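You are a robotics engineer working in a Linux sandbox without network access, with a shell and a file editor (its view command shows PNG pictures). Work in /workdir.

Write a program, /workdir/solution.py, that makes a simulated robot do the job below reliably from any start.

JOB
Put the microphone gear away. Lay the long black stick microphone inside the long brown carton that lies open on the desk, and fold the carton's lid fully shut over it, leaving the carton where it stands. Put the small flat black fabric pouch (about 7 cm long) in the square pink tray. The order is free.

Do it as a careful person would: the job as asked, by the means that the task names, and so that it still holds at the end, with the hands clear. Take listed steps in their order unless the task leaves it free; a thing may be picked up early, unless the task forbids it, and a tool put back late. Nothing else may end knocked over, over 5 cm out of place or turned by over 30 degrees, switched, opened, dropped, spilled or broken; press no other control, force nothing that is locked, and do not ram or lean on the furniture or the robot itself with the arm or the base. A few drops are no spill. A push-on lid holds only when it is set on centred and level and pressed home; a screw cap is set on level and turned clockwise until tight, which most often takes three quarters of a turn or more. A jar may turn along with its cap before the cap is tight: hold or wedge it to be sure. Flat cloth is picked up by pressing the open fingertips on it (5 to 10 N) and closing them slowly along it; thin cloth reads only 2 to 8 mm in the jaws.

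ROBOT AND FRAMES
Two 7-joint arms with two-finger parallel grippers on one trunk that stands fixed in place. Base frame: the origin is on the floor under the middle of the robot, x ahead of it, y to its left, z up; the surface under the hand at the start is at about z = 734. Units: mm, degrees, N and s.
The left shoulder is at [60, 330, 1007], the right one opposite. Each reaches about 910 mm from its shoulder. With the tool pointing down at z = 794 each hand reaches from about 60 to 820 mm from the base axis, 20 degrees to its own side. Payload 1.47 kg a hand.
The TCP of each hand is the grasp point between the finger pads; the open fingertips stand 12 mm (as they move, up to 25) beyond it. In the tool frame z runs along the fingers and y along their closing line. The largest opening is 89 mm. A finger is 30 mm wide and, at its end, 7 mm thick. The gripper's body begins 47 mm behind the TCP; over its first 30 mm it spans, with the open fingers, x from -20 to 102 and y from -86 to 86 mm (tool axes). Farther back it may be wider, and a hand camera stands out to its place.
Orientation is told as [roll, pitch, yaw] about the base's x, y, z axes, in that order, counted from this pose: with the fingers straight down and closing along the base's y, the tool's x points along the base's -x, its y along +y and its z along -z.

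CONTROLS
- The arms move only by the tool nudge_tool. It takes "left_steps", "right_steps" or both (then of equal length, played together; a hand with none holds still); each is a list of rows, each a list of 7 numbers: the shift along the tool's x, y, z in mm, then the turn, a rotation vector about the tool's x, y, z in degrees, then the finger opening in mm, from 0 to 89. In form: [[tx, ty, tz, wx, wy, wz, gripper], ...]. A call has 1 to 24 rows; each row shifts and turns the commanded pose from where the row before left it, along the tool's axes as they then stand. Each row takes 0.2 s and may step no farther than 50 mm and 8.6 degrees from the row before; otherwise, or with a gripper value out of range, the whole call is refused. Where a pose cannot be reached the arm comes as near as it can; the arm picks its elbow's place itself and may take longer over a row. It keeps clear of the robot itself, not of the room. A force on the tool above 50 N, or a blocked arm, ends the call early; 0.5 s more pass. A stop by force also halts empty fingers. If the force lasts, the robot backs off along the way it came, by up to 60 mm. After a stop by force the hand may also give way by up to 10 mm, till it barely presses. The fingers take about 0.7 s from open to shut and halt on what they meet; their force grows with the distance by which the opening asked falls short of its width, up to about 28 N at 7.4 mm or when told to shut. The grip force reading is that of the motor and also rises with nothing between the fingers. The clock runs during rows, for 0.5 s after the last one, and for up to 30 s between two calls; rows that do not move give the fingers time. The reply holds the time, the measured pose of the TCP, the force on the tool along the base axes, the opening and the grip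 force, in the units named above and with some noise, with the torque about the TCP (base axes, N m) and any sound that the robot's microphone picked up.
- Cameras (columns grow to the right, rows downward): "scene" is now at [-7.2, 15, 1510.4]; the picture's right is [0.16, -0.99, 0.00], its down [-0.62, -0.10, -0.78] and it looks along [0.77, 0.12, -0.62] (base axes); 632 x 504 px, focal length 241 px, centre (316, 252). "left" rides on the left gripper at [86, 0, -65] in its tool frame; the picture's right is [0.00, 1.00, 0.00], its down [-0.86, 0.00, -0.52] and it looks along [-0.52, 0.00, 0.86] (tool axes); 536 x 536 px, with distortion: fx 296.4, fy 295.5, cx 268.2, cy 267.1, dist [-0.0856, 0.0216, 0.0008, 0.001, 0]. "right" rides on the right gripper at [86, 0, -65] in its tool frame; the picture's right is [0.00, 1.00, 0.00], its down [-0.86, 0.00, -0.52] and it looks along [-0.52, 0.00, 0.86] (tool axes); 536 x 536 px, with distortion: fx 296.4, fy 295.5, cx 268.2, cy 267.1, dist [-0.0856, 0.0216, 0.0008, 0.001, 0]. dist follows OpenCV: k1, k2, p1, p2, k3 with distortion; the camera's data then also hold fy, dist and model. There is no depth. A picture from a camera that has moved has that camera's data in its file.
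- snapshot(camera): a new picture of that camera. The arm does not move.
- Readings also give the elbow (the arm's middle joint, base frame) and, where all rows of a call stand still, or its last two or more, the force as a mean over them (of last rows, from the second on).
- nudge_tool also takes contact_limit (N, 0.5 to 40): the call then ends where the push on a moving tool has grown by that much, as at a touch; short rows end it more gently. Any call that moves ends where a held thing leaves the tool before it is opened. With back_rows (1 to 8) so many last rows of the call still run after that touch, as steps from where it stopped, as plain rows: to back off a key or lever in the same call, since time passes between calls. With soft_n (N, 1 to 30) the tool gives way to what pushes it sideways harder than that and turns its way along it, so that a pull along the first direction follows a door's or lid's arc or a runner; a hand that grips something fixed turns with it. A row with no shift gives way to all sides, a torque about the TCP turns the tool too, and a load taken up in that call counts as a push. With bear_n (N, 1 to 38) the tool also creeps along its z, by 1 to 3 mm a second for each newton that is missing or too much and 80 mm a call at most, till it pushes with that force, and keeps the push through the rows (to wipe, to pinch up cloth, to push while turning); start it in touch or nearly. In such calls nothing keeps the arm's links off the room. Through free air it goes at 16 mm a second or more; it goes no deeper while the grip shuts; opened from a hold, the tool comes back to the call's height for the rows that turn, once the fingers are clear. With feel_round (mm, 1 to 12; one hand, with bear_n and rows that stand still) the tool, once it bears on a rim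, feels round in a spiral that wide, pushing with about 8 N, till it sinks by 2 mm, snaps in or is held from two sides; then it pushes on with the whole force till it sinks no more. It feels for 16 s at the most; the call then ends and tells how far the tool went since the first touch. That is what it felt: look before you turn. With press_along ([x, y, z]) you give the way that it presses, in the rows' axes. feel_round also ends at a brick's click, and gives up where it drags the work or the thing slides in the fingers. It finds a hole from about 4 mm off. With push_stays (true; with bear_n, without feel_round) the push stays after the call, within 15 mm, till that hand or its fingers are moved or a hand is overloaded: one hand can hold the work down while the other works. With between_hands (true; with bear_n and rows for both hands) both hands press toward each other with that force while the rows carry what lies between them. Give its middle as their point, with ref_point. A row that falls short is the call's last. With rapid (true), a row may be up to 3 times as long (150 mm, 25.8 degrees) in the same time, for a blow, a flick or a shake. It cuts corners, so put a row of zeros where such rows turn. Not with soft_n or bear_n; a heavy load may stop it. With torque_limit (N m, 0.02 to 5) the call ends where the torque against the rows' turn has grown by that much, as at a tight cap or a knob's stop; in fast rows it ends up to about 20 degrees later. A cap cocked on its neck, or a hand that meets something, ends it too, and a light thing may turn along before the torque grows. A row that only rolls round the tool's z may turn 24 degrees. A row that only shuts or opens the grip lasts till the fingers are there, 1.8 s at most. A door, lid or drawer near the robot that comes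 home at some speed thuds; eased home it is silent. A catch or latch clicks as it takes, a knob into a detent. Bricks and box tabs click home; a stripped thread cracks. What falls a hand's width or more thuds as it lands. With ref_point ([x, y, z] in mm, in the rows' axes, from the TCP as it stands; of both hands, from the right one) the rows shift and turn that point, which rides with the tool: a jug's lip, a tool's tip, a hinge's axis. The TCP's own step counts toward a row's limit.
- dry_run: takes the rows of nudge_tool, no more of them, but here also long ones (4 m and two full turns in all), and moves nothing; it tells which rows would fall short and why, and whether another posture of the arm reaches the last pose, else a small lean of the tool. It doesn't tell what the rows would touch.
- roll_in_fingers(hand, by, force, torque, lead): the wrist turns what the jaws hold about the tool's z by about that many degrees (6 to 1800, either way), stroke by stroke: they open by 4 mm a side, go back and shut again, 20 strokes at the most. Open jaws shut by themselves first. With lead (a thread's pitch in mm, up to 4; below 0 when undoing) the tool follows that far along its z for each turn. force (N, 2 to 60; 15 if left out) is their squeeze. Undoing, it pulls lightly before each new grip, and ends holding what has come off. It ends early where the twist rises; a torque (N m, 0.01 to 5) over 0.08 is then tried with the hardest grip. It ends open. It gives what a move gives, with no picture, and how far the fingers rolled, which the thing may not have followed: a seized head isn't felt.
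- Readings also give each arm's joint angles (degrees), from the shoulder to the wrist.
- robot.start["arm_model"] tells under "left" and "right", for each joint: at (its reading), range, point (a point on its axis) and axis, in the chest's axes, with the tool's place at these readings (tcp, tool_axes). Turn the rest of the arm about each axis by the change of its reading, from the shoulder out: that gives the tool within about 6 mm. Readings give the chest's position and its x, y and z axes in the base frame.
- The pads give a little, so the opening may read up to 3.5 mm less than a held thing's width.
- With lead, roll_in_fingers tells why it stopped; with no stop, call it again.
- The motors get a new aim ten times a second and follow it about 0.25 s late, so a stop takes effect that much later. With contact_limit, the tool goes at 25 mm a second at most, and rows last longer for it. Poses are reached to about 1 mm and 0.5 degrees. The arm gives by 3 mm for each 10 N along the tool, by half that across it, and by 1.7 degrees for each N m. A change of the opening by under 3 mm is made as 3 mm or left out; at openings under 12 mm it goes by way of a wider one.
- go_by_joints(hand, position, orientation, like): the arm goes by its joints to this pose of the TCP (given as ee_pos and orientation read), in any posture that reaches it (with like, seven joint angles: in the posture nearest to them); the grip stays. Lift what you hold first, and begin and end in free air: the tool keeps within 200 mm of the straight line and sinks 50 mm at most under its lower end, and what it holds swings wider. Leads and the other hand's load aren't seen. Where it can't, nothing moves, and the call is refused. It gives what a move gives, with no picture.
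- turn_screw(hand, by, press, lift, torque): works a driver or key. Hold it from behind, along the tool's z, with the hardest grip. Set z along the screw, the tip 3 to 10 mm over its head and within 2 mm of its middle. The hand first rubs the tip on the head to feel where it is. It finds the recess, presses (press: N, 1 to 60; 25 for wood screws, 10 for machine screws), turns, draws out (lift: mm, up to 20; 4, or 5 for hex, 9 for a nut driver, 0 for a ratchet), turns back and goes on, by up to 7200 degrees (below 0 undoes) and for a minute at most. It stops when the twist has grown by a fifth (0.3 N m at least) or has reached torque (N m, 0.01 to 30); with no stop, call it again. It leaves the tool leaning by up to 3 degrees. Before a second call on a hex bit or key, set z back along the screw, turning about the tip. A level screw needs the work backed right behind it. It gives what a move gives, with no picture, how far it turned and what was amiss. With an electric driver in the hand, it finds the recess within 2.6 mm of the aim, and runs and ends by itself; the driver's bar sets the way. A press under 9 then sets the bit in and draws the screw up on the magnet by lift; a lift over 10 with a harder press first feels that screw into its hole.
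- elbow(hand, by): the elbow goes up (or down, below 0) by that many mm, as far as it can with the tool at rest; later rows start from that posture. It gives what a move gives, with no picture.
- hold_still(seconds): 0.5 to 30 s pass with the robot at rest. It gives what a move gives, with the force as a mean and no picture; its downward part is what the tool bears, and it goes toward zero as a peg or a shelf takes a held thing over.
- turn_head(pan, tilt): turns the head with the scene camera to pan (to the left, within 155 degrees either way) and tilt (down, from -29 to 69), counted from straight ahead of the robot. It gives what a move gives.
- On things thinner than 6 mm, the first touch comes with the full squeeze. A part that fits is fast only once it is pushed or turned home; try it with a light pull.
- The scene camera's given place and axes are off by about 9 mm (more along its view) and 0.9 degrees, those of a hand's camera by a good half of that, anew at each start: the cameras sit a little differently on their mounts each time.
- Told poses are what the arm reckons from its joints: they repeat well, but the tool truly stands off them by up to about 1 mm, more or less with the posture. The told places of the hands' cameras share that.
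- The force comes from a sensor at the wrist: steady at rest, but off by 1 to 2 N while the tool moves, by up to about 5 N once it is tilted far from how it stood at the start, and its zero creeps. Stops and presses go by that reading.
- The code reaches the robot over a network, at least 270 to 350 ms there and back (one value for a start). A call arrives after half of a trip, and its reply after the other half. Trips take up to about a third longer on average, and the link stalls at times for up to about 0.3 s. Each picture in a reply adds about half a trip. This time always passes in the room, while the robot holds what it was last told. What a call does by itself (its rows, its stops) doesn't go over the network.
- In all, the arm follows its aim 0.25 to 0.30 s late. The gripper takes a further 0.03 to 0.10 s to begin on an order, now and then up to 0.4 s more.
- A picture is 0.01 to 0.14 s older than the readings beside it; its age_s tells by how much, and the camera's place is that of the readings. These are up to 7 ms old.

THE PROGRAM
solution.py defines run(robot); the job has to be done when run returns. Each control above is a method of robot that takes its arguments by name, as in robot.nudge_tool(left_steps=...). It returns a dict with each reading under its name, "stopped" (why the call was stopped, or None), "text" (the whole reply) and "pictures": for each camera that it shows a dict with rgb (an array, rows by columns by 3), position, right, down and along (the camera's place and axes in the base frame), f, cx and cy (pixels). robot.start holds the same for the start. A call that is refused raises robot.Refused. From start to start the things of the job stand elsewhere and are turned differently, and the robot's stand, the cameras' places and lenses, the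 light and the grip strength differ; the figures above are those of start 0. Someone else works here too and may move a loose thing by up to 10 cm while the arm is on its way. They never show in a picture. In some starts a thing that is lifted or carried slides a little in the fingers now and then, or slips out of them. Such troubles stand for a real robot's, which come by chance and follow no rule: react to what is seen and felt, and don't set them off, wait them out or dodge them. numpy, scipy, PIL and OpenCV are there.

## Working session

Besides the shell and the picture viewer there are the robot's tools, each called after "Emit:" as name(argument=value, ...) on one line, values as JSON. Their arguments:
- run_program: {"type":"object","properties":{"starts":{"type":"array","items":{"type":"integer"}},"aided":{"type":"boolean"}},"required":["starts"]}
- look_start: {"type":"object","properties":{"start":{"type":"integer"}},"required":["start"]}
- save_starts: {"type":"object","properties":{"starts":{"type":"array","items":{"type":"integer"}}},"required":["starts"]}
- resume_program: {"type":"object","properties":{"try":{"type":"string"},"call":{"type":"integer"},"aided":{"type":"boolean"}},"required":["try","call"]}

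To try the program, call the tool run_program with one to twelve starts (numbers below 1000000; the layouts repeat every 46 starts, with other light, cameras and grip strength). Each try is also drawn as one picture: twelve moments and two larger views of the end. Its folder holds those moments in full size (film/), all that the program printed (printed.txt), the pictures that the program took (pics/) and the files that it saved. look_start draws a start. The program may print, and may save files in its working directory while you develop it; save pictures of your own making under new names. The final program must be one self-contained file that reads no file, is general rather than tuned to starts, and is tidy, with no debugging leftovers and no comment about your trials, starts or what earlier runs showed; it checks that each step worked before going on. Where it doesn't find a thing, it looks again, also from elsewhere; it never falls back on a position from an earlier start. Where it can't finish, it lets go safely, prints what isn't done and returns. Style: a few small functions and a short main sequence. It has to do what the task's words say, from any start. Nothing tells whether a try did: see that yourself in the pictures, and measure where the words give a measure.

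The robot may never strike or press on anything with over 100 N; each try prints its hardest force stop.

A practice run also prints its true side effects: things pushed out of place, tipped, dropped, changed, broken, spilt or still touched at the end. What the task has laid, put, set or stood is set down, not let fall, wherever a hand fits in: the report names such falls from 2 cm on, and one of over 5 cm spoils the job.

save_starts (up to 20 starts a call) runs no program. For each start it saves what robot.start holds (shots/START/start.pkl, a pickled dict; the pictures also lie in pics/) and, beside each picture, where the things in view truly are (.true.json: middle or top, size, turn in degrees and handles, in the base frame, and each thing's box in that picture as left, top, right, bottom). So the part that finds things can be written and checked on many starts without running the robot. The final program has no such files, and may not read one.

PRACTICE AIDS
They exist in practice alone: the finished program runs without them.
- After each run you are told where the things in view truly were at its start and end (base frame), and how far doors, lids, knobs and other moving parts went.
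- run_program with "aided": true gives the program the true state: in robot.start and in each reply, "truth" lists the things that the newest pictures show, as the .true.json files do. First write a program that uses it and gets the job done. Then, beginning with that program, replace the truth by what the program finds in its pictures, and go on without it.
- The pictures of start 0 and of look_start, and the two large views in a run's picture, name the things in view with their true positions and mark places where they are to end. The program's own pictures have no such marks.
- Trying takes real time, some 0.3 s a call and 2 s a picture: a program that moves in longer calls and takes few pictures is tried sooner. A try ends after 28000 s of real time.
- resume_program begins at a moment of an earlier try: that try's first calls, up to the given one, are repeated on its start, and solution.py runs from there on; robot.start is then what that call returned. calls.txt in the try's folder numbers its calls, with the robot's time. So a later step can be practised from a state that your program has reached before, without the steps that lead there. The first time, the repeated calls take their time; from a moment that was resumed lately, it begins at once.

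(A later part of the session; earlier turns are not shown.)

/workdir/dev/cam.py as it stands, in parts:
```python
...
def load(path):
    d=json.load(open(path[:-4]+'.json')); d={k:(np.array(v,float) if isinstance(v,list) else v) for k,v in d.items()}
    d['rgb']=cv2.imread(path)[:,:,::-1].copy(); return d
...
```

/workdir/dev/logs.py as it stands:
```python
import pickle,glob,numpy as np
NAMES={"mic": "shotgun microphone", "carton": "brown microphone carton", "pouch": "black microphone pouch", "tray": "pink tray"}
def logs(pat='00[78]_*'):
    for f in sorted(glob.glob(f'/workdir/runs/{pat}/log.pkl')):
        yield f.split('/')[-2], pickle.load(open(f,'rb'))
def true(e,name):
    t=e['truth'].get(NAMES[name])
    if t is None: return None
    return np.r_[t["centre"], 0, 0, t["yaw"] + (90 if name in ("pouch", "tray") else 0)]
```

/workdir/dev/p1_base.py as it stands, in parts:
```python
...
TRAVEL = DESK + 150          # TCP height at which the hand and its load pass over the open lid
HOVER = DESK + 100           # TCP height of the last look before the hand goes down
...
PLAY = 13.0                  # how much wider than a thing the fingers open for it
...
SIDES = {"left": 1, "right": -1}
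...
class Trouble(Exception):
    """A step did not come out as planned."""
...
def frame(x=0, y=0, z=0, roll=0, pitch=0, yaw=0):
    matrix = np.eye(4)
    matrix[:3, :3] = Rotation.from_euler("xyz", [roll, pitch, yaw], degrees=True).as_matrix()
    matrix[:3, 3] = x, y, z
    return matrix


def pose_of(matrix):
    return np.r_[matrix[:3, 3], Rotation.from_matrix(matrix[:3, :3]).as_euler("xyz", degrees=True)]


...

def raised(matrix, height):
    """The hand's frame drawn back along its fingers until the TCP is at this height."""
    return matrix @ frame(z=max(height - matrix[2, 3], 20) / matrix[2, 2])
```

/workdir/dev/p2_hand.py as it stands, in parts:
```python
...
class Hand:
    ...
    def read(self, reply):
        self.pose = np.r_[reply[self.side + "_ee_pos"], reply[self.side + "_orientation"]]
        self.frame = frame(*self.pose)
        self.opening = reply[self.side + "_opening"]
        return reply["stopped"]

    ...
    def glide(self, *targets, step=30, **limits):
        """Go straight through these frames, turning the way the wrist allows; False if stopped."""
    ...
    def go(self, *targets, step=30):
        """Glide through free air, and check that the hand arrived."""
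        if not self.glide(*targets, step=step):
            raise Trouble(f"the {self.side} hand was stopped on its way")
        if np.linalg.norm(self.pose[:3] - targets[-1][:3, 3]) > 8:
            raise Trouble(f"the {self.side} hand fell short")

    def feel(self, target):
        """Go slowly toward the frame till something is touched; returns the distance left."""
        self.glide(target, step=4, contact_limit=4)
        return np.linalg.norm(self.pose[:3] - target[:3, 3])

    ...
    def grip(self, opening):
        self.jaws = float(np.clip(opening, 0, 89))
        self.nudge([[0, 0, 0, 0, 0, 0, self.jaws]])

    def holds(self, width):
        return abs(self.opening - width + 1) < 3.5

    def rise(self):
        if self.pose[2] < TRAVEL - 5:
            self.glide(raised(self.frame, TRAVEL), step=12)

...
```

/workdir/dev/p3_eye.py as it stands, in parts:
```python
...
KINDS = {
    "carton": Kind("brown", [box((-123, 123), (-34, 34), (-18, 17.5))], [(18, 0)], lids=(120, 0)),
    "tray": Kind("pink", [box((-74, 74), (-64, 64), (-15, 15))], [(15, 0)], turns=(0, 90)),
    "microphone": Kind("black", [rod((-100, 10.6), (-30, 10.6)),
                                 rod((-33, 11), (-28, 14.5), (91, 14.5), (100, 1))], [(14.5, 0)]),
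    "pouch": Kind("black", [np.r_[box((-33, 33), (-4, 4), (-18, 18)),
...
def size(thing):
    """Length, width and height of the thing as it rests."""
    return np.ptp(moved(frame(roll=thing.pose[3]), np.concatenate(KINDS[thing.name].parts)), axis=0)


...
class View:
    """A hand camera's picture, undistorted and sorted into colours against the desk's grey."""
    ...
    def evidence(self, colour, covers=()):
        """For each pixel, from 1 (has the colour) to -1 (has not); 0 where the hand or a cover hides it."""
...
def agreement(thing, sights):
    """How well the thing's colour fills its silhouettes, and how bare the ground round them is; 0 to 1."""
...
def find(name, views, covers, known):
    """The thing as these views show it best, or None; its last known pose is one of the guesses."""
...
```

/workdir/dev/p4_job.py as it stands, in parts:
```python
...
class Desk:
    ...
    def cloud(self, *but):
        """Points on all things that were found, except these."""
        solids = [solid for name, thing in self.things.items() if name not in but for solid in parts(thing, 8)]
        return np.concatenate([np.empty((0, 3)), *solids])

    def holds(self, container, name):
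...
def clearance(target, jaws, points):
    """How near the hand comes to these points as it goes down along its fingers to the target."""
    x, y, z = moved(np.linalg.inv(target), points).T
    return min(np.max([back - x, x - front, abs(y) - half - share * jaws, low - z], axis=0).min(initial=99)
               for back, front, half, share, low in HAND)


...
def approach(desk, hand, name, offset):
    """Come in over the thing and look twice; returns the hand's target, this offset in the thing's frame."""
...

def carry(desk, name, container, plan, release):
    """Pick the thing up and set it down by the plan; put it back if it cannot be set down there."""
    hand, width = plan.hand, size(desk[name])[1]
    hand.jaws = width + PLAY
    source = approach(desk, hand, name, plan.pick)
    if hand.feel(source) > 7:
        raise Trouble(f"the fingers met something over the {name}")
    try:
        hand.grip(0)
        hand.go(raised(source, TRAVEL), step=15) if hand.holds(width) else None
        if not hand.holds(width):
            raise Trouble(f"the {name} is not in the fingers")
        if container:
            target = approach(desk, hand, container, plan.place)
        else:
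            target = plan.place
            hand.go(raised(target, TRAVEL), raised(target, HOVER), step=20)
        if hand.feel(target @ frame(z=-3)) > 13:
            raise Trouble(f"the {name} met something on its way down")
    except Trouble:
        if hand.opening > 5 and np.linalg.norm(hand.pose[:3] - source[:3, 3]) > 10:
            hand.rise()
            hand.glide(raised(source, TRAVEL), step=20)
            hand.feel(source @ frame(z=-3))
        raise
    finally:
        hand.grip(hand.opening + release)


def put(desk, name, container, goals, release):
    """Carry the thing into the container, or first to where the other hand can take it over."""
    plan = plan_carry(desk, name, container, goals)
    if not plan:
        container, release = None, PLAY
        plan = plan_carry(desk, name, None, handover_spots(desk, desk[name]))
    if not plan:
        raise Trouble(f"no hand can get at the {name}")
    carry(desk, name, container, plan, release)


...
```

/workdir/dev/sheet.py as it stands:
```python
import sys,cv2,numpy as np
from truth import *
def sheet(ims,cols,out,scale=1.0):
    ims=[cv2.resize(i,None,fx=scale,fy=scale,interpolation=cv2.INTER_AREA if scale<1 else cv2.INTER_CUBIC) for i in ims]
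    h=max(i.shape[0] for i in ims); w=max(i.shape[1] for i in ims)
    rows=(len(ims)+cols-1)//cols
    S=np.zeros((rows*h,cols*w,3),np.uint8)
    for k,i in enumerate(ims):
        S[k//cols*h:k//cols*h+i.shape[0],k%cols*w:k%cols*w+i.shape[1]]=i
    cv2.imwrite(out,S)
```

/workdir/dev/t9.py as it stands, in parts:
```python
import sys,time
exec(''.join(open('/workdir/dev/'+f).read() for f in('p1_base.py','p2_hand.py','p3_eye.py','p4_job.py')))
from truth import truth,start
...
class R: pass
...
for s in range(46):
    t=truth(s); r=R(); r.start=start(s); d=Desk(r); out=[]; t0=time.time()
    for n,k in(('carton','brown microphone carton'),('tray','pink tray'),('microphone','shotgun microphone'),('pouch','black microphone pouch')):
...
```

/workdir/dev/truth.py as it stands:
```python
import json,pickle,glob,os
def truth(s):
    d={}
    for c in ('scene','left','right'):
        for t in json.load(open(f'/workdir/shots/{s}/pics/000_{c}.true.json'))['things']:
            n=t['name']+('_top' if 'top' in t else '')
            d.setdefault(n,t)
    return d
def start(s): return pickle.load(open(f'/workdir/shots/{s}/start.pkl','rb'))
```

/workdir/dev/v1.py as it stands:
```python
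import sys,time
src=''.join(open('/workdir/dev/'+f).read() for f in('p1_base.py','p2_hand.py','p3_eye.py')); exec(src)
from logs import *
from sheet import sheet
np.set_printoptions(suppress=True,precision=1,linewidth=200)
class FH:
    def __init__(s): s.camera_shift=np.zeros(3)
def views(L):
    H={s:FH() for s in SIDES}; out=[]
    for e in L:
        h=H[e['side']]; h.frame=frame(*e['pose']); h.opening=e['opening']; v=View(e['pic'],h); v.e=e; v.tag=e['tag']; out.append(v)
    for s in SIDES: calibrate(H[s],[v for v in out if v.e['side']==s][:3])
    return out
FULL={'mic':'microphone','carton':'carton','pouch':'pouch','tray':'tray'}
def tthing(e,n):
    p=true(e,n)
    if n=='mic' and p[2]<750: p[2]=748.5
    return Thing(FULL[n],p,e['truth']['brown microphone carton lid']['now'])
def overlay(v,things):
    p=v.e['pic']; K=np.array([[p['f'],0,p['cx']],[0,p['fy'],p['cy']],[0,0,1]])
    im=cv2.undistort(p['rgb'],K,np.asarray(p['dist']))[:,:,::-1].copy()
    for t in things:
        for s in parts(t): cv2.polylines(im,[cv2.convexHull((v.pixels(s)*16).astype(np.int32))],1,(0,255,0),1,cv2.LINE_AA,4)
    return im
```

```bash
cd /workdir/dev; python - <<'E'
s=open('t9.py').read()
s=s.replace("t=truth(s); r=R()","t=truth(s); t.setdefault('pink tray',{'centre':t['pink tray_top']['top'][:2]+[749],'yaw':-90} if 'pink tray_top' in t else {'centre':[750,-170,749],'yaw':-90}); r=R()")
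open('t9.py','w').write(s)
E
python t9.py
```

```text
0 0s m>cart l 2.8 [-10  8  0.] | lid l [ 0 90.] | p>tray r 1.7 [-5 0 18.]
1 0s m>cart l 3.6 [ 3 -8 18.] | lid l [ 0 -90.] | p>tray r 2.0 [ 5 0 18.]
2 0s m>cart r 0.5 [8 0 0.] | lid r [ 0 90.] | p>tray r 2.9 [ 5 -8 18.]
3 0s m>cart r 1.6 [13 0 18.] | lid l [ 0 -90.] | p>tray r 1.4 [-5 0 18.]
4 0s m>cart l 0.6 [8 0 0.] | lid l [ 0 -90.] | p>tray r 1.3 [ 5 0 18.]
5 0s m>cart r 1.4 [8 0 0.] | lid l [ 0 90.] | p>tray r 1.5 [-5 0 18.]
6 0s m>cart r 2.7 [ 3 0 18.] | lid r [ 0 -90.] | p>SPOT l 0.3 [0 0 0.] | p>tray r 2.2 [-5 0 18.]
7 0s m>cart r 3.1 [ 3 -16 17.] | lid r [ 0 90.] | p>tray r 0.8 [0 0 0.]
8 0s m>cart l 3.4 [13 0 18.] | lid l [ 0 90.] | p>tray r 2.4 [ 5 0 18.]
9 0s m>cart l 1.5 [8 0 0.] | lid l [ 0 -90.] | p>tray r 1.0 [ 5 0 18.]
10 0s m>cart l 0.8 [8 0 0.] | lid l [ 0 -90.] | p>tray r 2.0 [ 5 0 18.]
11 0s m>cart l 2.0 [8 8 0.] | lid l [ 0 -90.] | p>tray r 2.8 [-5 0 18.]
12 0s m>cart l 0.4 [8 0 0.] | lid l [ 0 -90.] | p>tray r 0.2 [0 0 0.]
13 0s m>cart l 1.7 [8 0 0.] | lid l [ 0 90.] | p>tray r 1.4 [0 0 0.]
14 0s m>cart l 1.7 [13 0 18.] | lid l [-60 -90.] | p>tray r 1.7 [ 5 0 18.]
15 0s m>cart l 0.2 [8 0 0.] | lid l [ 0 90.] | p>tray r 0.4 [0 0 0.]
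16 0s m>cart r 1.4 [ 3 0 18.] | lid l [ 0 -90.] | p>tray r 1.1 [0 0 0.]
17 0s m>cart l 0.8 [8 0 0.] | lid l [ 0 90.] | p>tray r 2.1 [ 5 -8 18.]
18 0s m>cart r 0.7 [8 0 0.] | lid l [ 0 -90.] | p>tray r 1.8 [ 5 0 18.]
19 0s m>cart l 0.8 [8 0 0.] | lid l [ 0 -90.] | p>tray r 1.1 [ 5 0 18.]
20 0s m>cart l 3.0 [ 13 -16 17.] | lid l [ 0 90.] | p>tray r 5.9 [ 0 15 0.]
21 0s m>cart r 1.2 [ 3 0 18.] | lid l [ 0 -90.] | p>tray r 1.3 [-5 0 18.]
22 0s m>cart l 0.8 [8 0 0.] | lid l [ 0 -90.] | p>tray r 0.8 [0 0 0.]
23 0s m>cart r 0.7 [8 0 0.] | lid l [ 0 90.] | p>tray r 1.2 [0 0 0.]
24 0s m>cart r 0.3 [8 0 0.] | lid l [ 0 90.] | p>tray r 1.3 [ 5 0 18.]
25 0s m>cart l 1.1 [ 3 0 18.] | lid l [ 0 -90.] | p>tray r 1.6 [-5 0 18.]
26 1s m>SPOT r 0.9 [8 0 0.] | m>cart l 0.7 [8 0 0.] | lid l [ 0 90.] | p>tray r 2.1 [ 5 0 18.]
27 0s m>cart l 4.8 [ 3 -16 17.] | lid l [ 0 90.] | p>tray r 1.3 [-5 0 18.]
28 0s m>cart l 1.6 [8 0 0.] | lid l [ 0 -90.] | p>tray r 1.7 [ 5 0 18.]
29 0s m>cart l 1.6 [ 8 -8 0.] | lid l [ 0 -90.] | p>tray r 4.1 [ 5 -16 17.]
30 0s m>cart l 1.1 [8 0 0.] | lid l [ 0 90.] | p>tray r 0.1 [0 0 0.]
31 0s m>cart l 1.2 [ 8 -8 0.] | lid l [ 0 90.] | p>tray r 1.6 [-5 0 18.]
32 0s m>cart l 1.8 [13 0 18.] | lid l [ 0 -90.] | p>tray r 2.0 [ 5 0 18.]
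33 0s m>cart l 4.2 [-15  0 18.] | lid l [ 0 90.] | p>tray r 2.0 [ 5 0 18.]
34 0s m>cart l 0.7 [8 0 0.] | lid l [ 0 90.] | p>tray r 1.0 [ 5 0 18.]
35 0s m>cart l 1.1 [8 0 0.] | lid l [ 0 -90.] | p>tray r 0.4 [0 0 0.]
36 0s m>cart l 2.1 [8 8 0.] | lid l [ 0 90.] | p>tray r 1.0 [0 0 0.]
37 0s m>cart r 1.4 [13 0 18.] | lid l [ 60 -90.] | p>tray r 1.1 [ 5 0 18.]
38 0s m>cart l 1.4 [8 0 0.] | lid l [ 0 -90.] | p>tray r 1.6 [ 5 0 18.]
39 0s m>cart l 0.7 [8 0 0.] | lid l [ 0 -90.] | p>tray r 1.0 [0 0 0.]
40 0s m>cart l 0.4 [8 0 0.] | lid l [ 0 90.] | p>tray r 2.1 [-5 0 18.]
41 0s m>cart l 0.4 [8 0 0.] | lid l [ 0 90.] | p>tray r 3.0 [-5 0 18.]
42 0s m>cart l 0.4 [8 0 0.] | lid l [ 0 90.] | p>tray r 1.6 [-5 0 18.]
43 0s m>cart l 2.1 [ 3 0 18.] | lid l [ 0 90.] | p>tray r 0.7 [0 0 0.]
44 0s m>cart l 2.3 [13 0 18.] | lid l [ 0 90.] | p>tray r 1.2 [ 5 0 18.]
45 0s m>cart l 3.6 [ 3 -8 18.] | lid l [ 0 90.] | p>tray r 1.0 [-5 0 18.]
```

```bash
cd /workdir/dev; python - <<'E'
s=open('p1_base.py').read()
a=s.index('def raised')
s=s[:a]+'''def raised(matrix, height):
    """The hand's frame slid up along its pads, as steeply as they allow, till the TCP is at this height."""
    up = [0, 0, 1] - matrix[2, 1] * matrix[:3, 1]
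    return frame(*up * max(height - matrix[2, 3], 20) / up[2]) @ matrix
'''
open('p1_base.py','w').write(s)
s=open('p2_hand.py').read()
s=s.replace('''    def holds(self, width):
        return abs(self.opening - width + 1) < 3.5
''','''    def check_hold(self, thing):
        if not -4.5 < self.opening - size(thing)[1] < 2.5:
            raise Trouble(f"the {thing.name} is not in the fingers")
''')
open('p2_hand.py','w').write(s)
s=open('p4_job.py').read()
s=s.replace('''        """Points on all things that were found, except these."""
        solids = [solid for name, thing in self.things.items() if name not in but for solid in parts(thing, 8)]
        return np.concatenate([np.empty((0, 3)), *solids])
''','''        """Points in and under all things that were found, except these."""
        solids = [solid - [0, 0, drop] for name, thing in self.things.items() if name not in but
                  for solid in parts(thing, 8) for drop in (0, 25, 50)]
        return np.concatenate([np.empty((0, 3)), *solids])
''')
s=s.replace('"""How near the hand comes to these points as it goes down along its fingers to the target."""','"""How near the hand, standing at the target, comes to these points; below 0 if it meets them."""')
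a=s.index('def carry('); b=s.index('def put(')
s=s[:a]+'''def carry(desk, name, container, plan, release):
    """Pick the thing up and set it down by the plan; put it back if it cannot be set down there."""
    hand, target = plan.hand, plan.place
    hand.jaws = size(desk[name])[1] + PLAY
    source = approach(desk, hand, name, plan.pick)
    if hand.feel(source) > 7:
        raise Trouble(f"the fingers met something over the {name}")
    try:
        hand.grip(0)
        hand.check_hold(desk[name])
        hand.go(raised(source, TRAVEL), step=15)
        if container:
            target = approach(desk, hand, container, plan.place)
        else:
            hand.go(raised(target, TRAVEL), raised(target, HOVER), step=20)
        hand.check_hold(desk[name])
        if hand.feel(frame(z=-3) @ target) > 13:
            raise Trouble(f"the {name} met something on its way down")
    except Trouble:
        if hand.opening > 5 and np.linalg.norm(hand.pose[:3] - source[:3, 3]) > 10:
            hand.rise()
            hand.glide(raised(source, TRAVEL), step=20)
            hand.feel(frame(z=-3) @ source)
        raise
    finally:
        hand.grip(hand.opening + release)


'''+s[b:]
open('p4_job.py','w').write(s)
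E
cat > dbg.py <<'E'


import pickle
LOG, OUT, TR = [], [], {}
def note(*a):
    OUT.append(" ".join(str(np.round(x, 1).tolist()) if isinstance(x, (np.ndarray, float)) else str(x) for x in a))
    open("out.txt", "w").write("\n".join(OUT) + "\n")
NAMES = {"microphone": "shotgun microphone", "carton": "brown microphone carton", "pouch": "black microphone pouch", "tray": "pink tray"}
def told(t):
    u = TR.get(NAMES[t.name])
    return "%s %s%s%s" % (t.name[:3], t.pose[[0, 1, 2, 3, 4, 5]].round().astype(int).tolist(), " lid %.0f" % t.lid if t.name == "carton" else "",
        " err %s" % np.r_[t.pose[:3] - u["centre"], (t.pose[5] - u["yaw"] - 90 * (t.name in ("pouch", "tray")) + 90) % 180 - 90].round(1).tolist() if u else "")
def _look(self):
    r = self.robot.snapshot(camera=self.side); p = r["pictures"][self.side]; p["rgb"]
    TR.update({t["name"]: t for t in (r["truth"] if "truth" in r.keys() else []) if "centre" in t})
    LOG.append(dict(tag="survey" if self.pose[2] > 1000 else "near", side=self.side, pose=self.pose, opening=self.opening, pic={k: p[k] for k in p.keys()}, truth=dict(TR)))
    return View(p, self)
Hand.look = _look
def wrap_fn(owner, name, after):
    old = owner[name] if isinstance(owner, dict) else getattr(owner, name)
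    def new(*a, **k):
        try: r = old(*a, **k)
        except Trouble as e:
            note("TROUBLE in", name, e); raise
        after(r, *a, **k); return r
    owner.__setitem__(name, new) if isinstance(owner, dict) else setattr(owner, name, new)
G = globals()
wrap_fn(Desk, "recognise", lambda r, d, v: note("SURVEY", len(LOG), "; ".join(told(t) for t in d.things.values()), d.laid, d.shut, "edge", d.edge))
wrap_fn(G, "find_again", lambda r, t, v, c: note("  again", len(LOG), told(r), "%.2f" % agreement(r, [(u, u.evidence(KINDS[r.name].colour, c)) for u in v])[0]))
wrap_fn(G, "plan_carry", lambda r, d, n, c, g: note(" plan", n, c, *((r.hand.side, r.cost, pose_of(r.pick), pose_of(r.place)) if r else ("none",))))
wrap_fn(Hand, "feel", lambda r, h, t: note("  feel", h.side, r, h.pose, "op", h.opening))
wrap_fn(Hand, "check_hold", lambda r, h, t: note("  hold", h.opening))
wrap_fn(Hand, "go", lambda r, *a, **k: None)
_read = Hand.read
def _r(self, reply):
    s = _read(self, reply)
    if s: note("  stopped:", s, self.pose, self.opening)
    return s
Hand.read = _r
_run = run
def run(robot):
    for side in SIDES:
        p = robot.start["pictures"][side]; p["rgb"]
        LOG.append(dict(tag="start", side=side, pose=np.r_[robot.start[side + "_ee_pos"], robot.start[side + "_orientation"]], opening=robot.start[side + "_opening"], pic={k: p[k] for k in p.keys()}, truth={}))
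    try: _run(robot)
    finally: pickle.dump(LOG, open("log.pkl", "wb"))
E
cat > build.sh <<'E'
#!/bin/sh
cd /workdir/dev; cat p1_base.py p2_hand.py p3_eye.py p4_job.py $1 > ../solution.py; python -c "import ast;ast.parse(open('../solution.py').read())"; wc -l ../solution.py
E
chmod +x build.sh; python t9.py | grep -E "SPOT|TROU| [4-9]\.[0-9] "; ./build.sh dbg.py
```

```text
6 1s m>cart r 2.7 [ 3 0 18.] | lid r [ 0 -90.] | p>SPOT l 0.3 [0 0 0.] | p>tray r 2.2 [-5 0 18.]
20 0s m>cart l 3.0 [ 13 -16 17.] | lid l [ 0 90.] | p>tray r 5.9 [ 0 15 0.]
26 1s m>SPOT r 0.9 [8 0 0.] | m>cart l 0.7 [8 0 0.] | lid l [ 0 90.] | p>tray r 2.4 [ 5 8 18.]
27 0s m>cart l 4.8 [ 3 -16 17.] | lid l [ 0 90.] | p>tray r 1.3 [-5 0 18.]
29 0s m>cart l 1.6 [ 8 -8 0.] | lid l [ 0 -90.] | p>tray r 4.1 [ 5 -16 17.]
33 0s m>cart l 4.5 [-15  0 18.] | lid l [ 0 90.] | p>tray r 2.0 [ 5 0 18.]
674 ../solution.py
```

Emit:
run_program(starts=[3,7,26,6], aided=true)

```text
start 3: the program ran to its end; ended at 475 s after 266 calls; force stops 0; side effects: none; picture: runs/009_start3/film.png
truly, at the start (base frame, mm): shotgun microphone middle [593.0, -256.0, 748.0], turned -128.0 degrees; brown microphone carton middle [559.0, 142.0, 752.0], turned -179.0 degrees; black microphone pouch middle [658.0, 57.0, 754.0], turned -79.0 degrees; pink tray top [800.0, -220.0, 737.0], turned -90.0 degrees; brown microphone carton lid middle [560.0, 92.0, 802.0], turned to 120.0 degrees (shut 0.0, open 170.0); gain dial middle [772.0, -94.0, 775.0], turned to 120.0 degrees (shut 0.0, open 240.0); recorder power switch middle [770.0, -28.0, 768.0], slid to 0.0 (shut 0.0, open 12.0); record key middle [786.0, -66.0, 766.0], slid to -0.0 (shut 0.0, open 2.0); rubber stamp middle [620.0, -470.0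, 773.0], turned -80.0 degrees; pink tray middle [800.0, -220.0, 749.0], turned -90.0 degrees; voice recorder middle [810.0, -60.0, 749.0], turned -90.0 degrees
truly, at the end (base frame, mm): brown microphone carton middle [559.0, 142.0, 752.0], turned -180.0 degrees; black microphone pouch middle [788.0, -220.0, 758.0], turned -91.0 degrees; pink tray top [800.0, -220.0, 737.0], turned -90.0 degrees; brown microphone carton lid middle [559.0, 142.0, 771.0], turned to -0.0 degrees (shut 0.0, open 170.0); rubber stamp middle [620.0, -470.0, 773.0], turned -80.0 degrees; ink pad middle [590.0, -650.0, 742.0], turned -90.0 degrees
truly, parts that move: brown microphone carton lid turns from 0 (shut) to 170 (open) degrees: 120 at the start, -0 to 121.1 on the way, -0 at the end; gain dial turns from 0 (shut) to 240 (open) degrees: 120 at the start, 120 to 120 on the way, 120 at the end; recorder power switch slides from 0 (shut) to 12 (open) mm: 0 at the start, 0 to 0 on the way, 0 at the end; record key slides from 0 (shut) to 2 (open) mm: -0 at the start, -0 to -0 on the way, -0 at the end; tester key slides from 0 (shut) to 2 (open) mm: -0 at the start, -0 to -0 on the way, -0 at the end; battery charger switch slides from 0 (shut) to 12 (open) mm: 0 at the start, 0 to 0 on the way, 0 at the end; spare microphone box lid turns from 0 (shut) to 170 (open) degrees: -0 at the start, -0 to -0 on the way, -0 at the end; stapler arm turns from 0 (shut) to 9 (open) degrees: -0 at the start, -0 to -0 on the way, -0 at the end
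Setback: the lid is in the way
Setback: the lid is in the way
Setback: the lid is in the way
Setback: the lid is in the way
Setback: the lid is in the way
Setback: the lid is in the way
Setback: the lid is in the way
Setback: the lid is in the way
Setback: the lid is in the way
Setback: the lid is in the way
Setback: the lid is in the way
Setback: the lid is in the way
Not done: the microphone is not in the carton; Not done: the lid is not shut

start 7: the program ran to its end; ended at 204 s after 98 calls; force stops 0; side effects: none; picture: runs/009_start7/film.png
truly, at the start (base frame, mm): shotgun microphone middle [493.0, 0.0, 748.0], turned 31.0 degrees; brown microphone carton middle [521.0, 127.0, 752.0], turned 173.0 degrees; black microphone pouch middle [556.0, -130.0, 754.0], turned -139.0 degrees; pink tray top [700.0, -170.0, 737.0], turned -90.0 degrees; brown microphone carton lid middle [515.0, 77.0, 802.0], turned to 120.0 degrees (shut 0.0, open 170.0); tester key middle [658.0, 253.0, 754.0], slid to -0.0 (shut 0.0, open 2.0); recorder power switch middle [670.0, 22.0, 768.0], slid to 0.0 (shut 0.0, open 12.0); battery tester middle [685.0, 270.0, 748.0], turned -90.0 degrees; gain dial middle [672.0, -44.0, 775.0], turned to 120.0 degrees (shut 0.0, open 240.0); record key middle [686.0, -16.0, 766.0], slid to -0.0 (shut 0.0, open 2.0); rubber stamp middle [520.0, -420.0, 773.0], turned -80.0 degrees; pink tray middle [700.0, -170.0, 749.0], turned -90.0 degrees; spare microphone box lid middle [680.0, -330.0, 763.0], turned to -0.0 degrees (shut 0.0, open 170.0); voice recorder middle [710.0, -10.0, 749.0], turned -90.0 degrees; desk microphone plug middle [756.0, 20.0, 771.0], turned -90.0 degrees; spare lavalier microphone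 box middle [680.0, -330.0, 748.0], turned -98.0 degrees
truly, at the end (base frame, mm): brown microphone carton middle [521.0, 126.0, 752.0], turned 173.0 degrees; black microphone pouch middle [685.0, -170.0, 758.0], turned -90.0 degrees; pink tray top [700.0, -170.0, 737.0], turned -90.0 degrees; brown microphone carton lid middle [521.0, 126.0, 771.0], turned to -0.0 degrees (shut 0.0, open 170.0); rubber stamp middle [520.0, -420.0, 773.0], turned -80.0 degrees; ink pad middle [490.0, -600.0, 742.0], turned -90.0 degrees
truly, parts that move: brown microphone carton lid turns from 0 (shut) to 170 (open) degrees: 120 at the start, -0 to 120.1 on the way, -0 at the end; tester key slides from 0 (shut) to 2 (open) mm: -0 at the start, -0 to -0 on the way, -0 at the end; recorder power switch slides from 0 (shut) to 12 (open) mm: 0 at the start, 0 to 0 on the way, 0 at the end; gain dial turns from 0 (shut) to 240 (open) degrees: 120 at the start, 120 to 120 on the way, 120 at the end; record key slides from 0 (shut) to 2 (open) mm: -0 at the start, -0 to -0 on the way, -0 at the end; spare microphone box lid turns from 0 (shut) to 170 (open) degrees: -0 at the start, -0 to -0 on the way, -0 at the end; battery charger switch slides from 0 (shut) to 12 (open) mm: 0 at the start, 0 to 0 on the way, 0 at the end; stapler arm turns from 0 (shut) to 9 (open) degrees: -0 at the start, -0 to -0 on the way, -0 at the end
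Done.

start 26: the program ran to its end; ended at 534 s after 278 calls; force stops 0; side effects: none; picture: runs/009_start26/film.png
truly, at the start (base frame, mm): shotgun microphone middle [544.0, -313.0, 748.0], turned -53.0 degrees; brown microphone carton middle [478.0, 283.0, 752.0], turned 125.0 degrees; black microphone pouch middle [623.0, 98.0, 754.0], turned -170.0 degrees; pink tray top [750.0, -220.0, 737.0], turned -90.0 degrees; brown microphone carton lid middle [437.0, 254.0, 802.0], turned to 120.0 degrees (shut 0.0, open 170.0); rechargeable battery middle [697.0, 450.0, 745.0], turned -94.0 degrees
truly, at the end (base frame, mm): brown microphone carton middle [477.0, 283.0, 752.0], turned 126.0 degrees; black microphone pouch middle [736.0, -220.0, 758.0], turned 91.0 degrees; pink tray top [751.0, -220.0, 737.0], turned -90.0 degrees; brown microphone carton lid middle [477.0, 283.0, 771.0], turned to -0.0 degrees (shut 0.0, open 170.0); rubber stamp middle [570.0, -470.0, 773.0], turned -80.0 degrees; ink pad middle [540.0, -650.0, 742.0], turned -90.0 degrees
truly, parts that move: brown microphone carton lid turns from 0 (shut) to 170 (open) degrees: 120 at the start, -0 to 120.1 on the way, -0 at the end; tester key slides from 0 (shut) to 2 (open) mm: -0 at the start, -0 to -0 on the way, -0 at the end; recorder power switch slides from 0 (shut) to 12 (open) mm: 0 at the start, 0 to 0 on the way, 0 at the end; battery charger switch slides from 0 (shut) to 12 (open) mm: 0 at the start, 0 to 0 on the way, 0 at the end; record key slides from 0 (shut) to 2 (open) mm: -0 at the start, -0 to -0 on the way, -0 at the end; gain dial turns from 0 (shut) to 240 (open) degrees: 120 at the start, 120 to 120 on the way, 120 at the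 end; spare microphone box lid turns from 0 (shut) to 170 (open) degrees: -0 at the start, -0 to -0 on the way, -0 at the end; stapler arm turns from 0 (shut) to 9 (open) degrees: -0 at the start, -0 to -0 on the way, -0 at the end
Setback: the lid is in the way
Setback: the lid is in the way
Setback: the lid is in the way
Setback: the lid is in the way
Setback: the lid is in the way
Setback: the lid is in the way
Setback: the lid is in the way
Setback: the lid is in the way
Setback: the lid is in the way
Setback: the lid is in the way
Setback: the lid is in the way
Not done: the microphone is not in the carton; Not done: the lid is not shut

start 6: the program ran to its end; ended at 410 s after 200 calls; force stops 0; side effects: none; picture: runs/009_start6/film.png
truly, at the start (base frame, mm): shotgun microphone middle [549.0, -176.0, 748.0], turned 85.0 degrees; brown microphone carton middle [434.0, -14.0, 752.0], turned -81.0 degrees; black microphone pouch middle [573.0, 258.0, 754.0], turned 46.0 degrees; pink tray top [750.0, -120.0, 737.0], turned -90.0 degrees; brown microphone carton lid middle [483.0, -6.0, 802.0], turned to 120.0 degrees (shut 0.0, open 170.0); rubber stamp middle [570.0, -370.0, 773.0], turned -80.0 degrees; recorder power switch middle [720.0, 72.0, 768.0], slid to 0.0 (shut 0.0, open 12.0); tester key middle [708.0, 303.0, 754.0], slid to -0.0 (shut 0.0, open 2.0); gain dial middle [722.0, 6.0, 775.0], turned to 120.0 degrees (shut 0.0, open 240.0); record key middle [736.0, 34.0, 766.0], slid to -0.0 (shut 0.0, open 2.0); battery tester middle [735.0, 320.0, 748.0], turned -90.0 degrees; spare microphone box lid middle [730.0, -280.0, 763.0], turned to -0.0 degrees (shut 0.0, open 170.0); voice recorder middle [760.0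, 40.0, 749.0], turned -90.0 degrees; spare lavalier microphone box middle [730.0, -280.0, 748.0], turned -98.0 degrees; desk microphone plug middle [806.0, 70.0, 771.0], turned -90.0 degrees
truly, at the end (base frame, mm): brown microphone carton middle [432.0, -14.0, 752.0], turned -81.0 degrees; black microphone pouch middle [736.0, -120.0, 758.0], turned -58.0 degrees; pink tray top [750.0, -120.0, 737.0], turned -90.0 degrees; brown microphone carton lid middle [432.0, -14.0, 771.0], turned to -0.0 degrees (shut 0.0, open 170.0); ink pad middle [540.0, -550.0, 742.0], turned -90.0 degrees; rubber stamp middle [570.0, -370.0, 773.0], turned -80.0 degrees
truly, parts that move: brown microphone carton lid turns from 0 (shut) to 170 (open) degrees: 120 at the start, -0 to 120.1 on the way, -0 at the end; recorder power switch slides from 0 (shut) to 12 (open) mm: 0 at the start, 0 to 0 on the way, 0 at the end; tester key slides from 0 (shut) to 2 (open) mm: -0 at the start, -0 to -0 on the way, -0 at the end; gain dial turns from 0 (shut) to 240 (open) degrees: 120 at the start, 120 to 120 on the way, 120 at the end; record key slides from 0 (shut) to 2 (open) mm: -0 at the start, -0 to -0 on the way, -0 at the end; spare microphone box lid turns from 0 (shut) to 170 (open) degrees: -0 at the start, -0 to -0 on the way, -0 at the end; label printer power button slides from 0 (shut) to 2 (open) mm: -0 at the start, -0 to -0 on the way, -0 at the end; microphone head turns from 0 (shut) to 60 (open) degrees: 0 at the start, 0 to 0 on the way, 0 at the end
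Setback: the lid is in the way
Setback: the lid is in the way
Setback: the carton is not where it was
Setback: the carton is not where it was
Setback: the carton is not where it was
Done.
```

```bash
cd /workdir/runs; head -c 3600 009_start3/out.txt; echo; echo ======; grep -v "^  \(hold\|stopped\)" 009_start6/out.txt | cut -c1-330 | head -c 6500; echo =====; grep -E "SURVEY|TROU" 009_start26/out.txt | head -5 | cut -c1-330
```

```text
SURVEY 6 car [558, 141, 752, 0, 0, 181] lid 119 err [-1.4, -0.8, 0.0, -0.4]; tra [801, -220, 749, 0, 0, 180] err [0.8, 0.0, 0.0, -0.0]; mic [592, -258, 748, 0, 0, 232] err [-0.7, -2.0, 0.5, 0.0]; pou [659, 56, 754, 0, 0, 10] err [1.3, -0.9, 0.0, -0.5] False False edge 430.0
 plan microphone carton right 2.0 [12.6, 0.0, 14.3, 0.0, 18.0, 0.0] [12.6, 0.3, 13.1, 9.5, 17.8, 2.9]
  again 7 mic [597, -260, 748, 0, 0, 232] err [3.8, -4.2, 0.5, -0.5] 0.86
  again 8 mic [594, -258, 748, 0, 0, 230] err [1.5, -2.3, 0.5, -2.1] 0.83
  feel right 0.8 [586.2, -267.7, 763.5, 0.1, 18.1, -130.0] op 42.4
  hold 29.2
  again 9 car [558, 142, 752, 0, 0, 180] lid 117 err [-0.9, -0.3, 0.0, -0.9] 0.97
  again 10 car [558, 142, 752, 0, 0, 180] lid 116 err [-0.6, -0.2, 0.0, -1.0] 0.98
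  hold 28.8
  stopped: stopped in row 19 (right hand): the force on the tool changed by as much as was asked; the commanded pose now lies on the row's line, as far along as the tool got [546.0, 142.3, 767.2, 9.4, 18.2, -177.3] 28.8
  feel right 5.2 [546.0, 142.3, 767.2, 9.4, 18.2, -177.3] op 28.8
SURVEY 14 car [558, 141, 752, 0, 0, 180] lid 120 err [-1.2, -0.6, 0.0, 0.4]; tra [801, -220, 749, 0, 0, 180] err [0.7, -0.3, 0.0, 0.2]; mic [557, 140, 748, 0, 0, 181] err [-1.2, 0.7, -3.5, 0.8]; pou [659, 56, 754, 0, 0, 190] err [0.9, -0.7, 0.0, -1.5] True False edge 430.0
  again 15 car [558, 144, 752, 0, 0, 180] lid 109 err [-1.3, 1.9, 0.0, 0.5] 0.81
  again 16 car [558, 144, 752, 0, 0, 181] lid 110 err [-1.4, 2.1, 0.0, 0.7] 0.67
  feel left 0.6 [559.0, 40.6, 830.1, 0.0, 0.0, 90.5] op 0.0
  stopped: stopped in row 4 (left hand): the force on the tool changed by as much as was asked; the commanded pose now lies on the row's line, as far along as the tool got [557.6, 158.8, 796.7, 0.1, 0.0, 90.6] 0.0
  feel left 4.7 [557.6, 158.8, 796.7, 0.1, 0.0, 90.6] op 0.0
SURVEY 20 car [557, 142, 752, 0, 0, 181] lid 74 err [-1.9, 0.2, 0.0, 0.6]; tra [801, -220, 749, 0, 0, 0] err [1.2, 0.1, 0.0, 0.1]; pou [659, 56, 754, 0, 0, 190] err [0.6, -0.8, 0.0, -1.2] False False edge 430.0
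SURVEY 24 car [557, 142, 752, 0, 0, 181] lid 63 err [-1.8, -0.1, 0.0, 0.8]; tra [802, -221, 749, 0, 0, 180] err [2.0, -0.7, 0.0, 0.1]; pou [660, 58, 754, 0, 0, 189] err [1.5, 0.7, 0.0, -1.9] False False edge 440.0
 plan pouch tray right 2.2 [4.6, 2.0, 14.1, -8.4, 17.8, -2.6] [19.6, -0.0, 22.3, 0.0, 18.0, 0.0]
  again 25 pou [659, 54, 754, 0, 0, 192] err [1.3, -3.0, 0.0, 1.3] 0.97
  again 26 pou [659, 56, 754, 0, 0, 187] err [1.3, -0.8, 0.0, -3.7] 0.92
  feel right 0.6 [654.7, 53.7, 768.7, -8.4, 17.8, -175.2] op 24.8
  hold 10.8
  again 27 tra [804, -221, 749, 0, 0, 180] err [3.8, -0.8, 0.0, -0.1] 0.98
  again 28 tra [802, -221, 749, 0, 0, 180] err [2.0, -0.7, 0.0, -0.2] 0.97
  hold 10.8
  stopped: stopped in row 17 (right hand): the force on the tool changed by as much as was asked; the commanded pose now lies on the row's line, as far along as the tool got [783.4, -220.1, 772.4, 0.0, 18.0, 179.5] 10.8
  feel right 4.3 [783.4, -220.1, 772.4, 0.0, 18.0, 179.5] op 10.8
SURVEY 32 car [557, 142, 752, 0, 0, 181] lid 63 err [-1.9, -0.1, 0.0, 0.8]; tra [802, -221, 749, 0, 0, 180] err [2.4, -0.8, 0.0, -0.0]; pou [792, -222, 754, 0, 0, 179] err [3.7, -1.6, -4.0, -0.1] False False edge 440.0
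SURVEY 36 car [559, 143, 752, 0, 0, 360] lid 0 err [0.2, 0.6, 0.0, 0.5]; tra [800, -220, 749, 0, 0, 180] err [-0.2, 0.3, 0.0, -0.1]; pou [789, -221, 754, 0, 0, 177] err [0.5, -1.5, -4.0, -1.8] False False edge 430.0
SURVEY 40 car [557, 142, 752, 0, 0, 181] lid 74 err [-1.8, 0.2, 0.0, 0.7]; tra [801, -220, 749, 0, 0, 180] err [1.4, 0.1, 0.0, -0.1]; 
======
SURVEY 6 car [433, -18, 752, 0, 0, 279] lid 119 err [-0.5, -4.4, 0.0, 0.4]; tra [748, -123, 749, 0, 0, 0] err [-1.7, -2.6, 0.0, -0.1]; mic [550, -183, 748, 0, 0, 87] err [1.2, -6.8, 0.5, 1.7] False False edge 390.0
 plan microphone carton right 1.8 [8.0, 0.0, 15.0, 0.0, 0.0, 180.0] [-8.0, 0.2, 13.8, 9.0, 0.0, -0.0]
  again 7 mic [552, -180, 748, 0, 0, 87] err [3.3, -4.4, 0.5, 1.7] 0.93
  again 8 mic [550, -180, 748, 0, 0, 86] err [1.0, -3.8, 0.5, 1.2] 0.91
  feel right 0.4 [550.3, -172.0, 763.2, 0.0, 0.0, -93.9] op 42.4
  again 9 car [445, -14, 752, 0, 0, 280] lid 98 err [10.5, -0.2, 0.0, 1.1] 0.99
  again 10 car [434, -16, 752, 0, 0, 280] lid 113 err [0.5, -1.8, 0.0, 1.0] 0.98
  feel right 4.9 [430.8, -8.2, 767.1, 8.6, 0.0, -80.2] op 28.9
SURVEY 14 car [477, -12, 752, 0, 0, 99] lid 25 err [44.7, 2.4, 0.0, 0.4]; tra [749, -123, 749, 0, 0, 180] err [-1.1, -2.8, 0.0, 0.2] False False edge 390.0
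SURVEY 18 car [475, -8, 752, 0, 0, 103] lid 30 err [42.5, 5.8, 0.0, 4.0]; tra [747, -123, 749, 0, 0, 360] err [-2.8, -3.0, 0.0, -0.4]; pou [572, 255, 754, 0, 0, 139] err [-0.7, -3.3, 0.0, 2.9] False False edge 390.0
 plan pouch tray none
 plan pouch None left 0.3 [0.0, 0.0, 15.0, 0.0, 0.0, 0.0] [590.0, 60.0, 769.0, 0.0, 0.0, 120.0]
  again 19 pou [572, 257, 754, 0, 0, 139] err [-0.7, -1.3, 0.0, 2.8] 0.90
  again 20 pou [572, 257, 754, 0, 0, 137] err [-0.7, -1.1, 0.0, 1.0] 0.91
  feel left 1.6 [573.5, 256.5, 768.0, -0.1, 0.1, 136.9] op 24.8
  feel left 2.4 [590.8, 60.0, 768.3, 0.5, 0.2, 120.2] op 10.8
SURVEY 24 car [474, -9, 752, 0, 0, 103] lid 29 err [42.4, 5.3, 0.0, 3.8]; tra [747, -123, 749, 0, 0, 360] err [-2.9, -2.9, 0.0, -0.3]; pou [587, 59, 754, 0, 0, 120] err [-4.3, -1.4, 0.0, -0.4] False False edge 390.0
 plan pouch tray right 2.1 [-4.6, 0.0, 14.3, 0.0, 18.0, 180.0] [-19.0, -2.4, 22.3, 0.0, 18.0, -150.0]
  again 25 pou [593, 58, 754, 0, 0, 121] err [1.5, -2.4, 0.0, 0.7] 0.94
  again 26 pou [591, 58, 754, 0, 0, 121] err [0.5, -1.8, 0.0, 0.9] 0.93
  feel right 1.0 [594.3, 55.0, 767.8, -0.1, 18.0, -59.0] op 24.8
  again 27 tra [750, -124, 749, 0, 0, 361] err [-0.4, -3.7, 0.0, 0.8] 0.92
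  again 28 tra [750, -122, 749, 0, 0, 361] err [-0.2, -1.9, 0.0, 1.3] 0.91
  feel right 3.4 [731.3, -123.8, 771.5, 0.1, 18.1, -148.4] op 10.8
SURVEY 32 car [475, -10, 752, 0, 0, 103] lid 29 err [42.5, 4.4, 0.0, 3.8]; tra [747, -123, 749, 0, 0, 179] err [-2.8, -2.8, 0.0, -0.7]; pou [736, -119, 754, 0, 0, 31] err [0.3, 0.5, -4.0, -0.6] False False edge 390.0
SURVEY 36 car [432, -18, 752, 0, 0, 280] lid 119 err [0.1, -4.2, 0.0, 0.8]; tra [750, -122, 749, 0, 0, 180] err [0.2, -1.7, 0.0, -0.0]; mic [433, -15, 748, 0, 0, 101] err [-2.0, -2.8, -3.5, 0.7]; pou [737, -122, 754, 0, 0, 32] err [1.3, -2.0, -4.0, -0.3] True False edge 390.0
TROUBLE in find_again the carton is not where it was
SURVEY 41 car [477, -11, 752, 0, 0, 99] lid 27 err [45.1, 2.7, 0.0, 0.3]; tra [749, -123, 749, 0, 0, 0] err [-0.6, -2.5, 0.0, 0.2]; pou [737, -122, 754, 0, 0, 31] err [0.8, -2.4, -4.0, -0.6] True False edge 390.0
TROUBLE in find_again the carton is not where it was
SURVEY 46 car [474, -9, 752, 0, 0, 103] lid 29 err [42.3, 5.4, 0.0, 4.0]; tra [747, -123, 749, 0, 0, 0] err [-2.6, -3.5, 0.0, 0.0]; pou [736, -120, 754, 0, 0, 31] err [0.2, 0.0, -4.0, -0.6] True False edge 390.0
TROUBLE in find_again the carton is not where it was
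SURVEY 51 car [432, -18, 752, 0, 0, 280] lid 119 err [0.1, -4.4, 0.0, 0.8]; tra [750, -122, 749, 0, 0, 0] err [0.0, -1.5, 0.0, 0.2]; mic [433, -14, 748, 0, 0, 101] err [-2.0, -1.9, -3.5, 1.3]; pou [737, -122, 754, 0, 0, 31] err [1.2, -2.2, -4.0, -0.5] True False edge 390.0
  again 52 car [434, -14, 752, 0, 0, 279] lid 122 err [2.2, -0.4, 0.0, 0.0] 0.91
  again 53 car [430, -15, 752, 0, 0, 281] lid 122 err [-1.6, -1.0, 0.0, 2.3] 0.74
  feel right 0.9 [532.0, 4.7, 830.3, 0.1, 0.1, -168.6] op 0.0
  feel right 4.1 [416.0, -16.7, 796.0, -0.1, -0.4, -169.1] op 0.0
SURVEY 57 tra [751, -121, 749, 0, 0, 0] err [0.5, -1.3, 0.0, 0.1]; pou [737, -122, 754, 0, 0, 32] err [1.2, -2.3, -4.0, -0.4] True True edge 390.0
=====
SURVEY 6 car [480, 281, 752, 0, 0, 126] lid 119 err [2.2, -1.9, 0.0, 0.6]; tra [750, -217, 749, 0, 0, 180] err [-0.4, 3.4, 0.0, -0.0]; mic [545, -310, 748, 0, 0, 308] err [1.3, 3.1, 0.5, 0.9]; pou [620, 101, 754, 0, 0, 103] err [-2.7, 3.3, 0.0, 3.1] False False edge 400.0
SURVEY 12 car [480, 281, 752, 0, 0, 126] lid 119 err [2.4, -2.1, 0.0, 0.5]; tra [750, -217, 749, 0, 0, 0] err [-0.4, 3.4, 0.0, -0.0]; mic [453, -27, 748, 0, 0, 91] err [2.6, -0.4, 0.5, 0.7]; pou [620, 102, 754, 0, 0, 102] err [-3.1, 3.6, 0.0, 1.7] False False edge 390.0
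SURVEY 20 car [479, 281, 752, 0, 0, 126] lid 119 err [1.9, -2.2, 0.0, -0.2]; tra [750, -217, 749, 0, 0, 0] err [-0.1, 3.2, 0.0, 0.1]; mic [477, 280, 748, 0, 0, 126] err [1.6, 0.3, -2.5, -0.1]; pou [620, 102, 754, 0, 0, 102] err [-3.0, 3.6, 0.0, 2.2] True False edge 400.0
SURVEY 26 car [479, 281, 752, 0, 0, 306] lid 0 err [2.3, -1.5, 0.0, 0.2]; tra [749, -217, 749, 0, 0, 180] err [-0.6, 2.8, 0.0, 0.1]; pou [620, 101, 754, 0, 0, 102] err [-2.7, 3.4, 0.0, 2.3] True True edge 400.0
SURVEY 34 car [480, 281, 752, 0, 0, 306] lid 70 err [2.8, -1.7, 0.0, -0.2]; tra [750, -217, 749, 0, 0, 0] err [-0.7, 3.0, 0.0, 0.1]; pou [736, -215, 754, 0, 0, 0] err [-0.5, 4.7, -4.0, -0.9] False False edge 390.0
```

```bash
cd /workdir/dev; cat > s3.py <<'E'
from v1 import *
ims=[]
for spec in sys.argv[1:]:
    run,end,name=spec.split(':'); end=int(end)
    L=pickle.load(open(f'/workdir/runs/{run}/log.pkl','rb')); V=views(L[:6]+L[end-4:end])[6:]
    f=find(name,V,[],None)
    print(spec,f)
    for v in V:
        e=v.evidence(KINDS[name].colour)
        ims.append(np.vstack([overlay(v,[f] if f else [])[:440],np.dstack([(e*127+128).astype(np.uint8)]*3)[:440]]))
sheet(ims,8,'a.png',0.47)
E
python s3.py 009_start3:20:carton 009_start6:14:carton 009_start6:57:carton 009_start26:34:carton
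```

```text
009_start3:20:carton Thing(name='carton', pose=array([557.1, 142.2, 752. ,   0. ,   0. , 180.6]), lid=np.float64(74.28366282315194))
009_start6:14:carton Thing(name='carton', pose=array([476.7, -11.6, 752. ,   0. ,   0. ,  99.4]), lid=np.float64(24.957022413073602))
009_start6:57:carton None
009_start26:34:carton Thing(name='carton', pose=array([479.8, 281.3, 752. ,   0. ,   0. , 305.8]), lid=np.float64(69.93834532669429))
```

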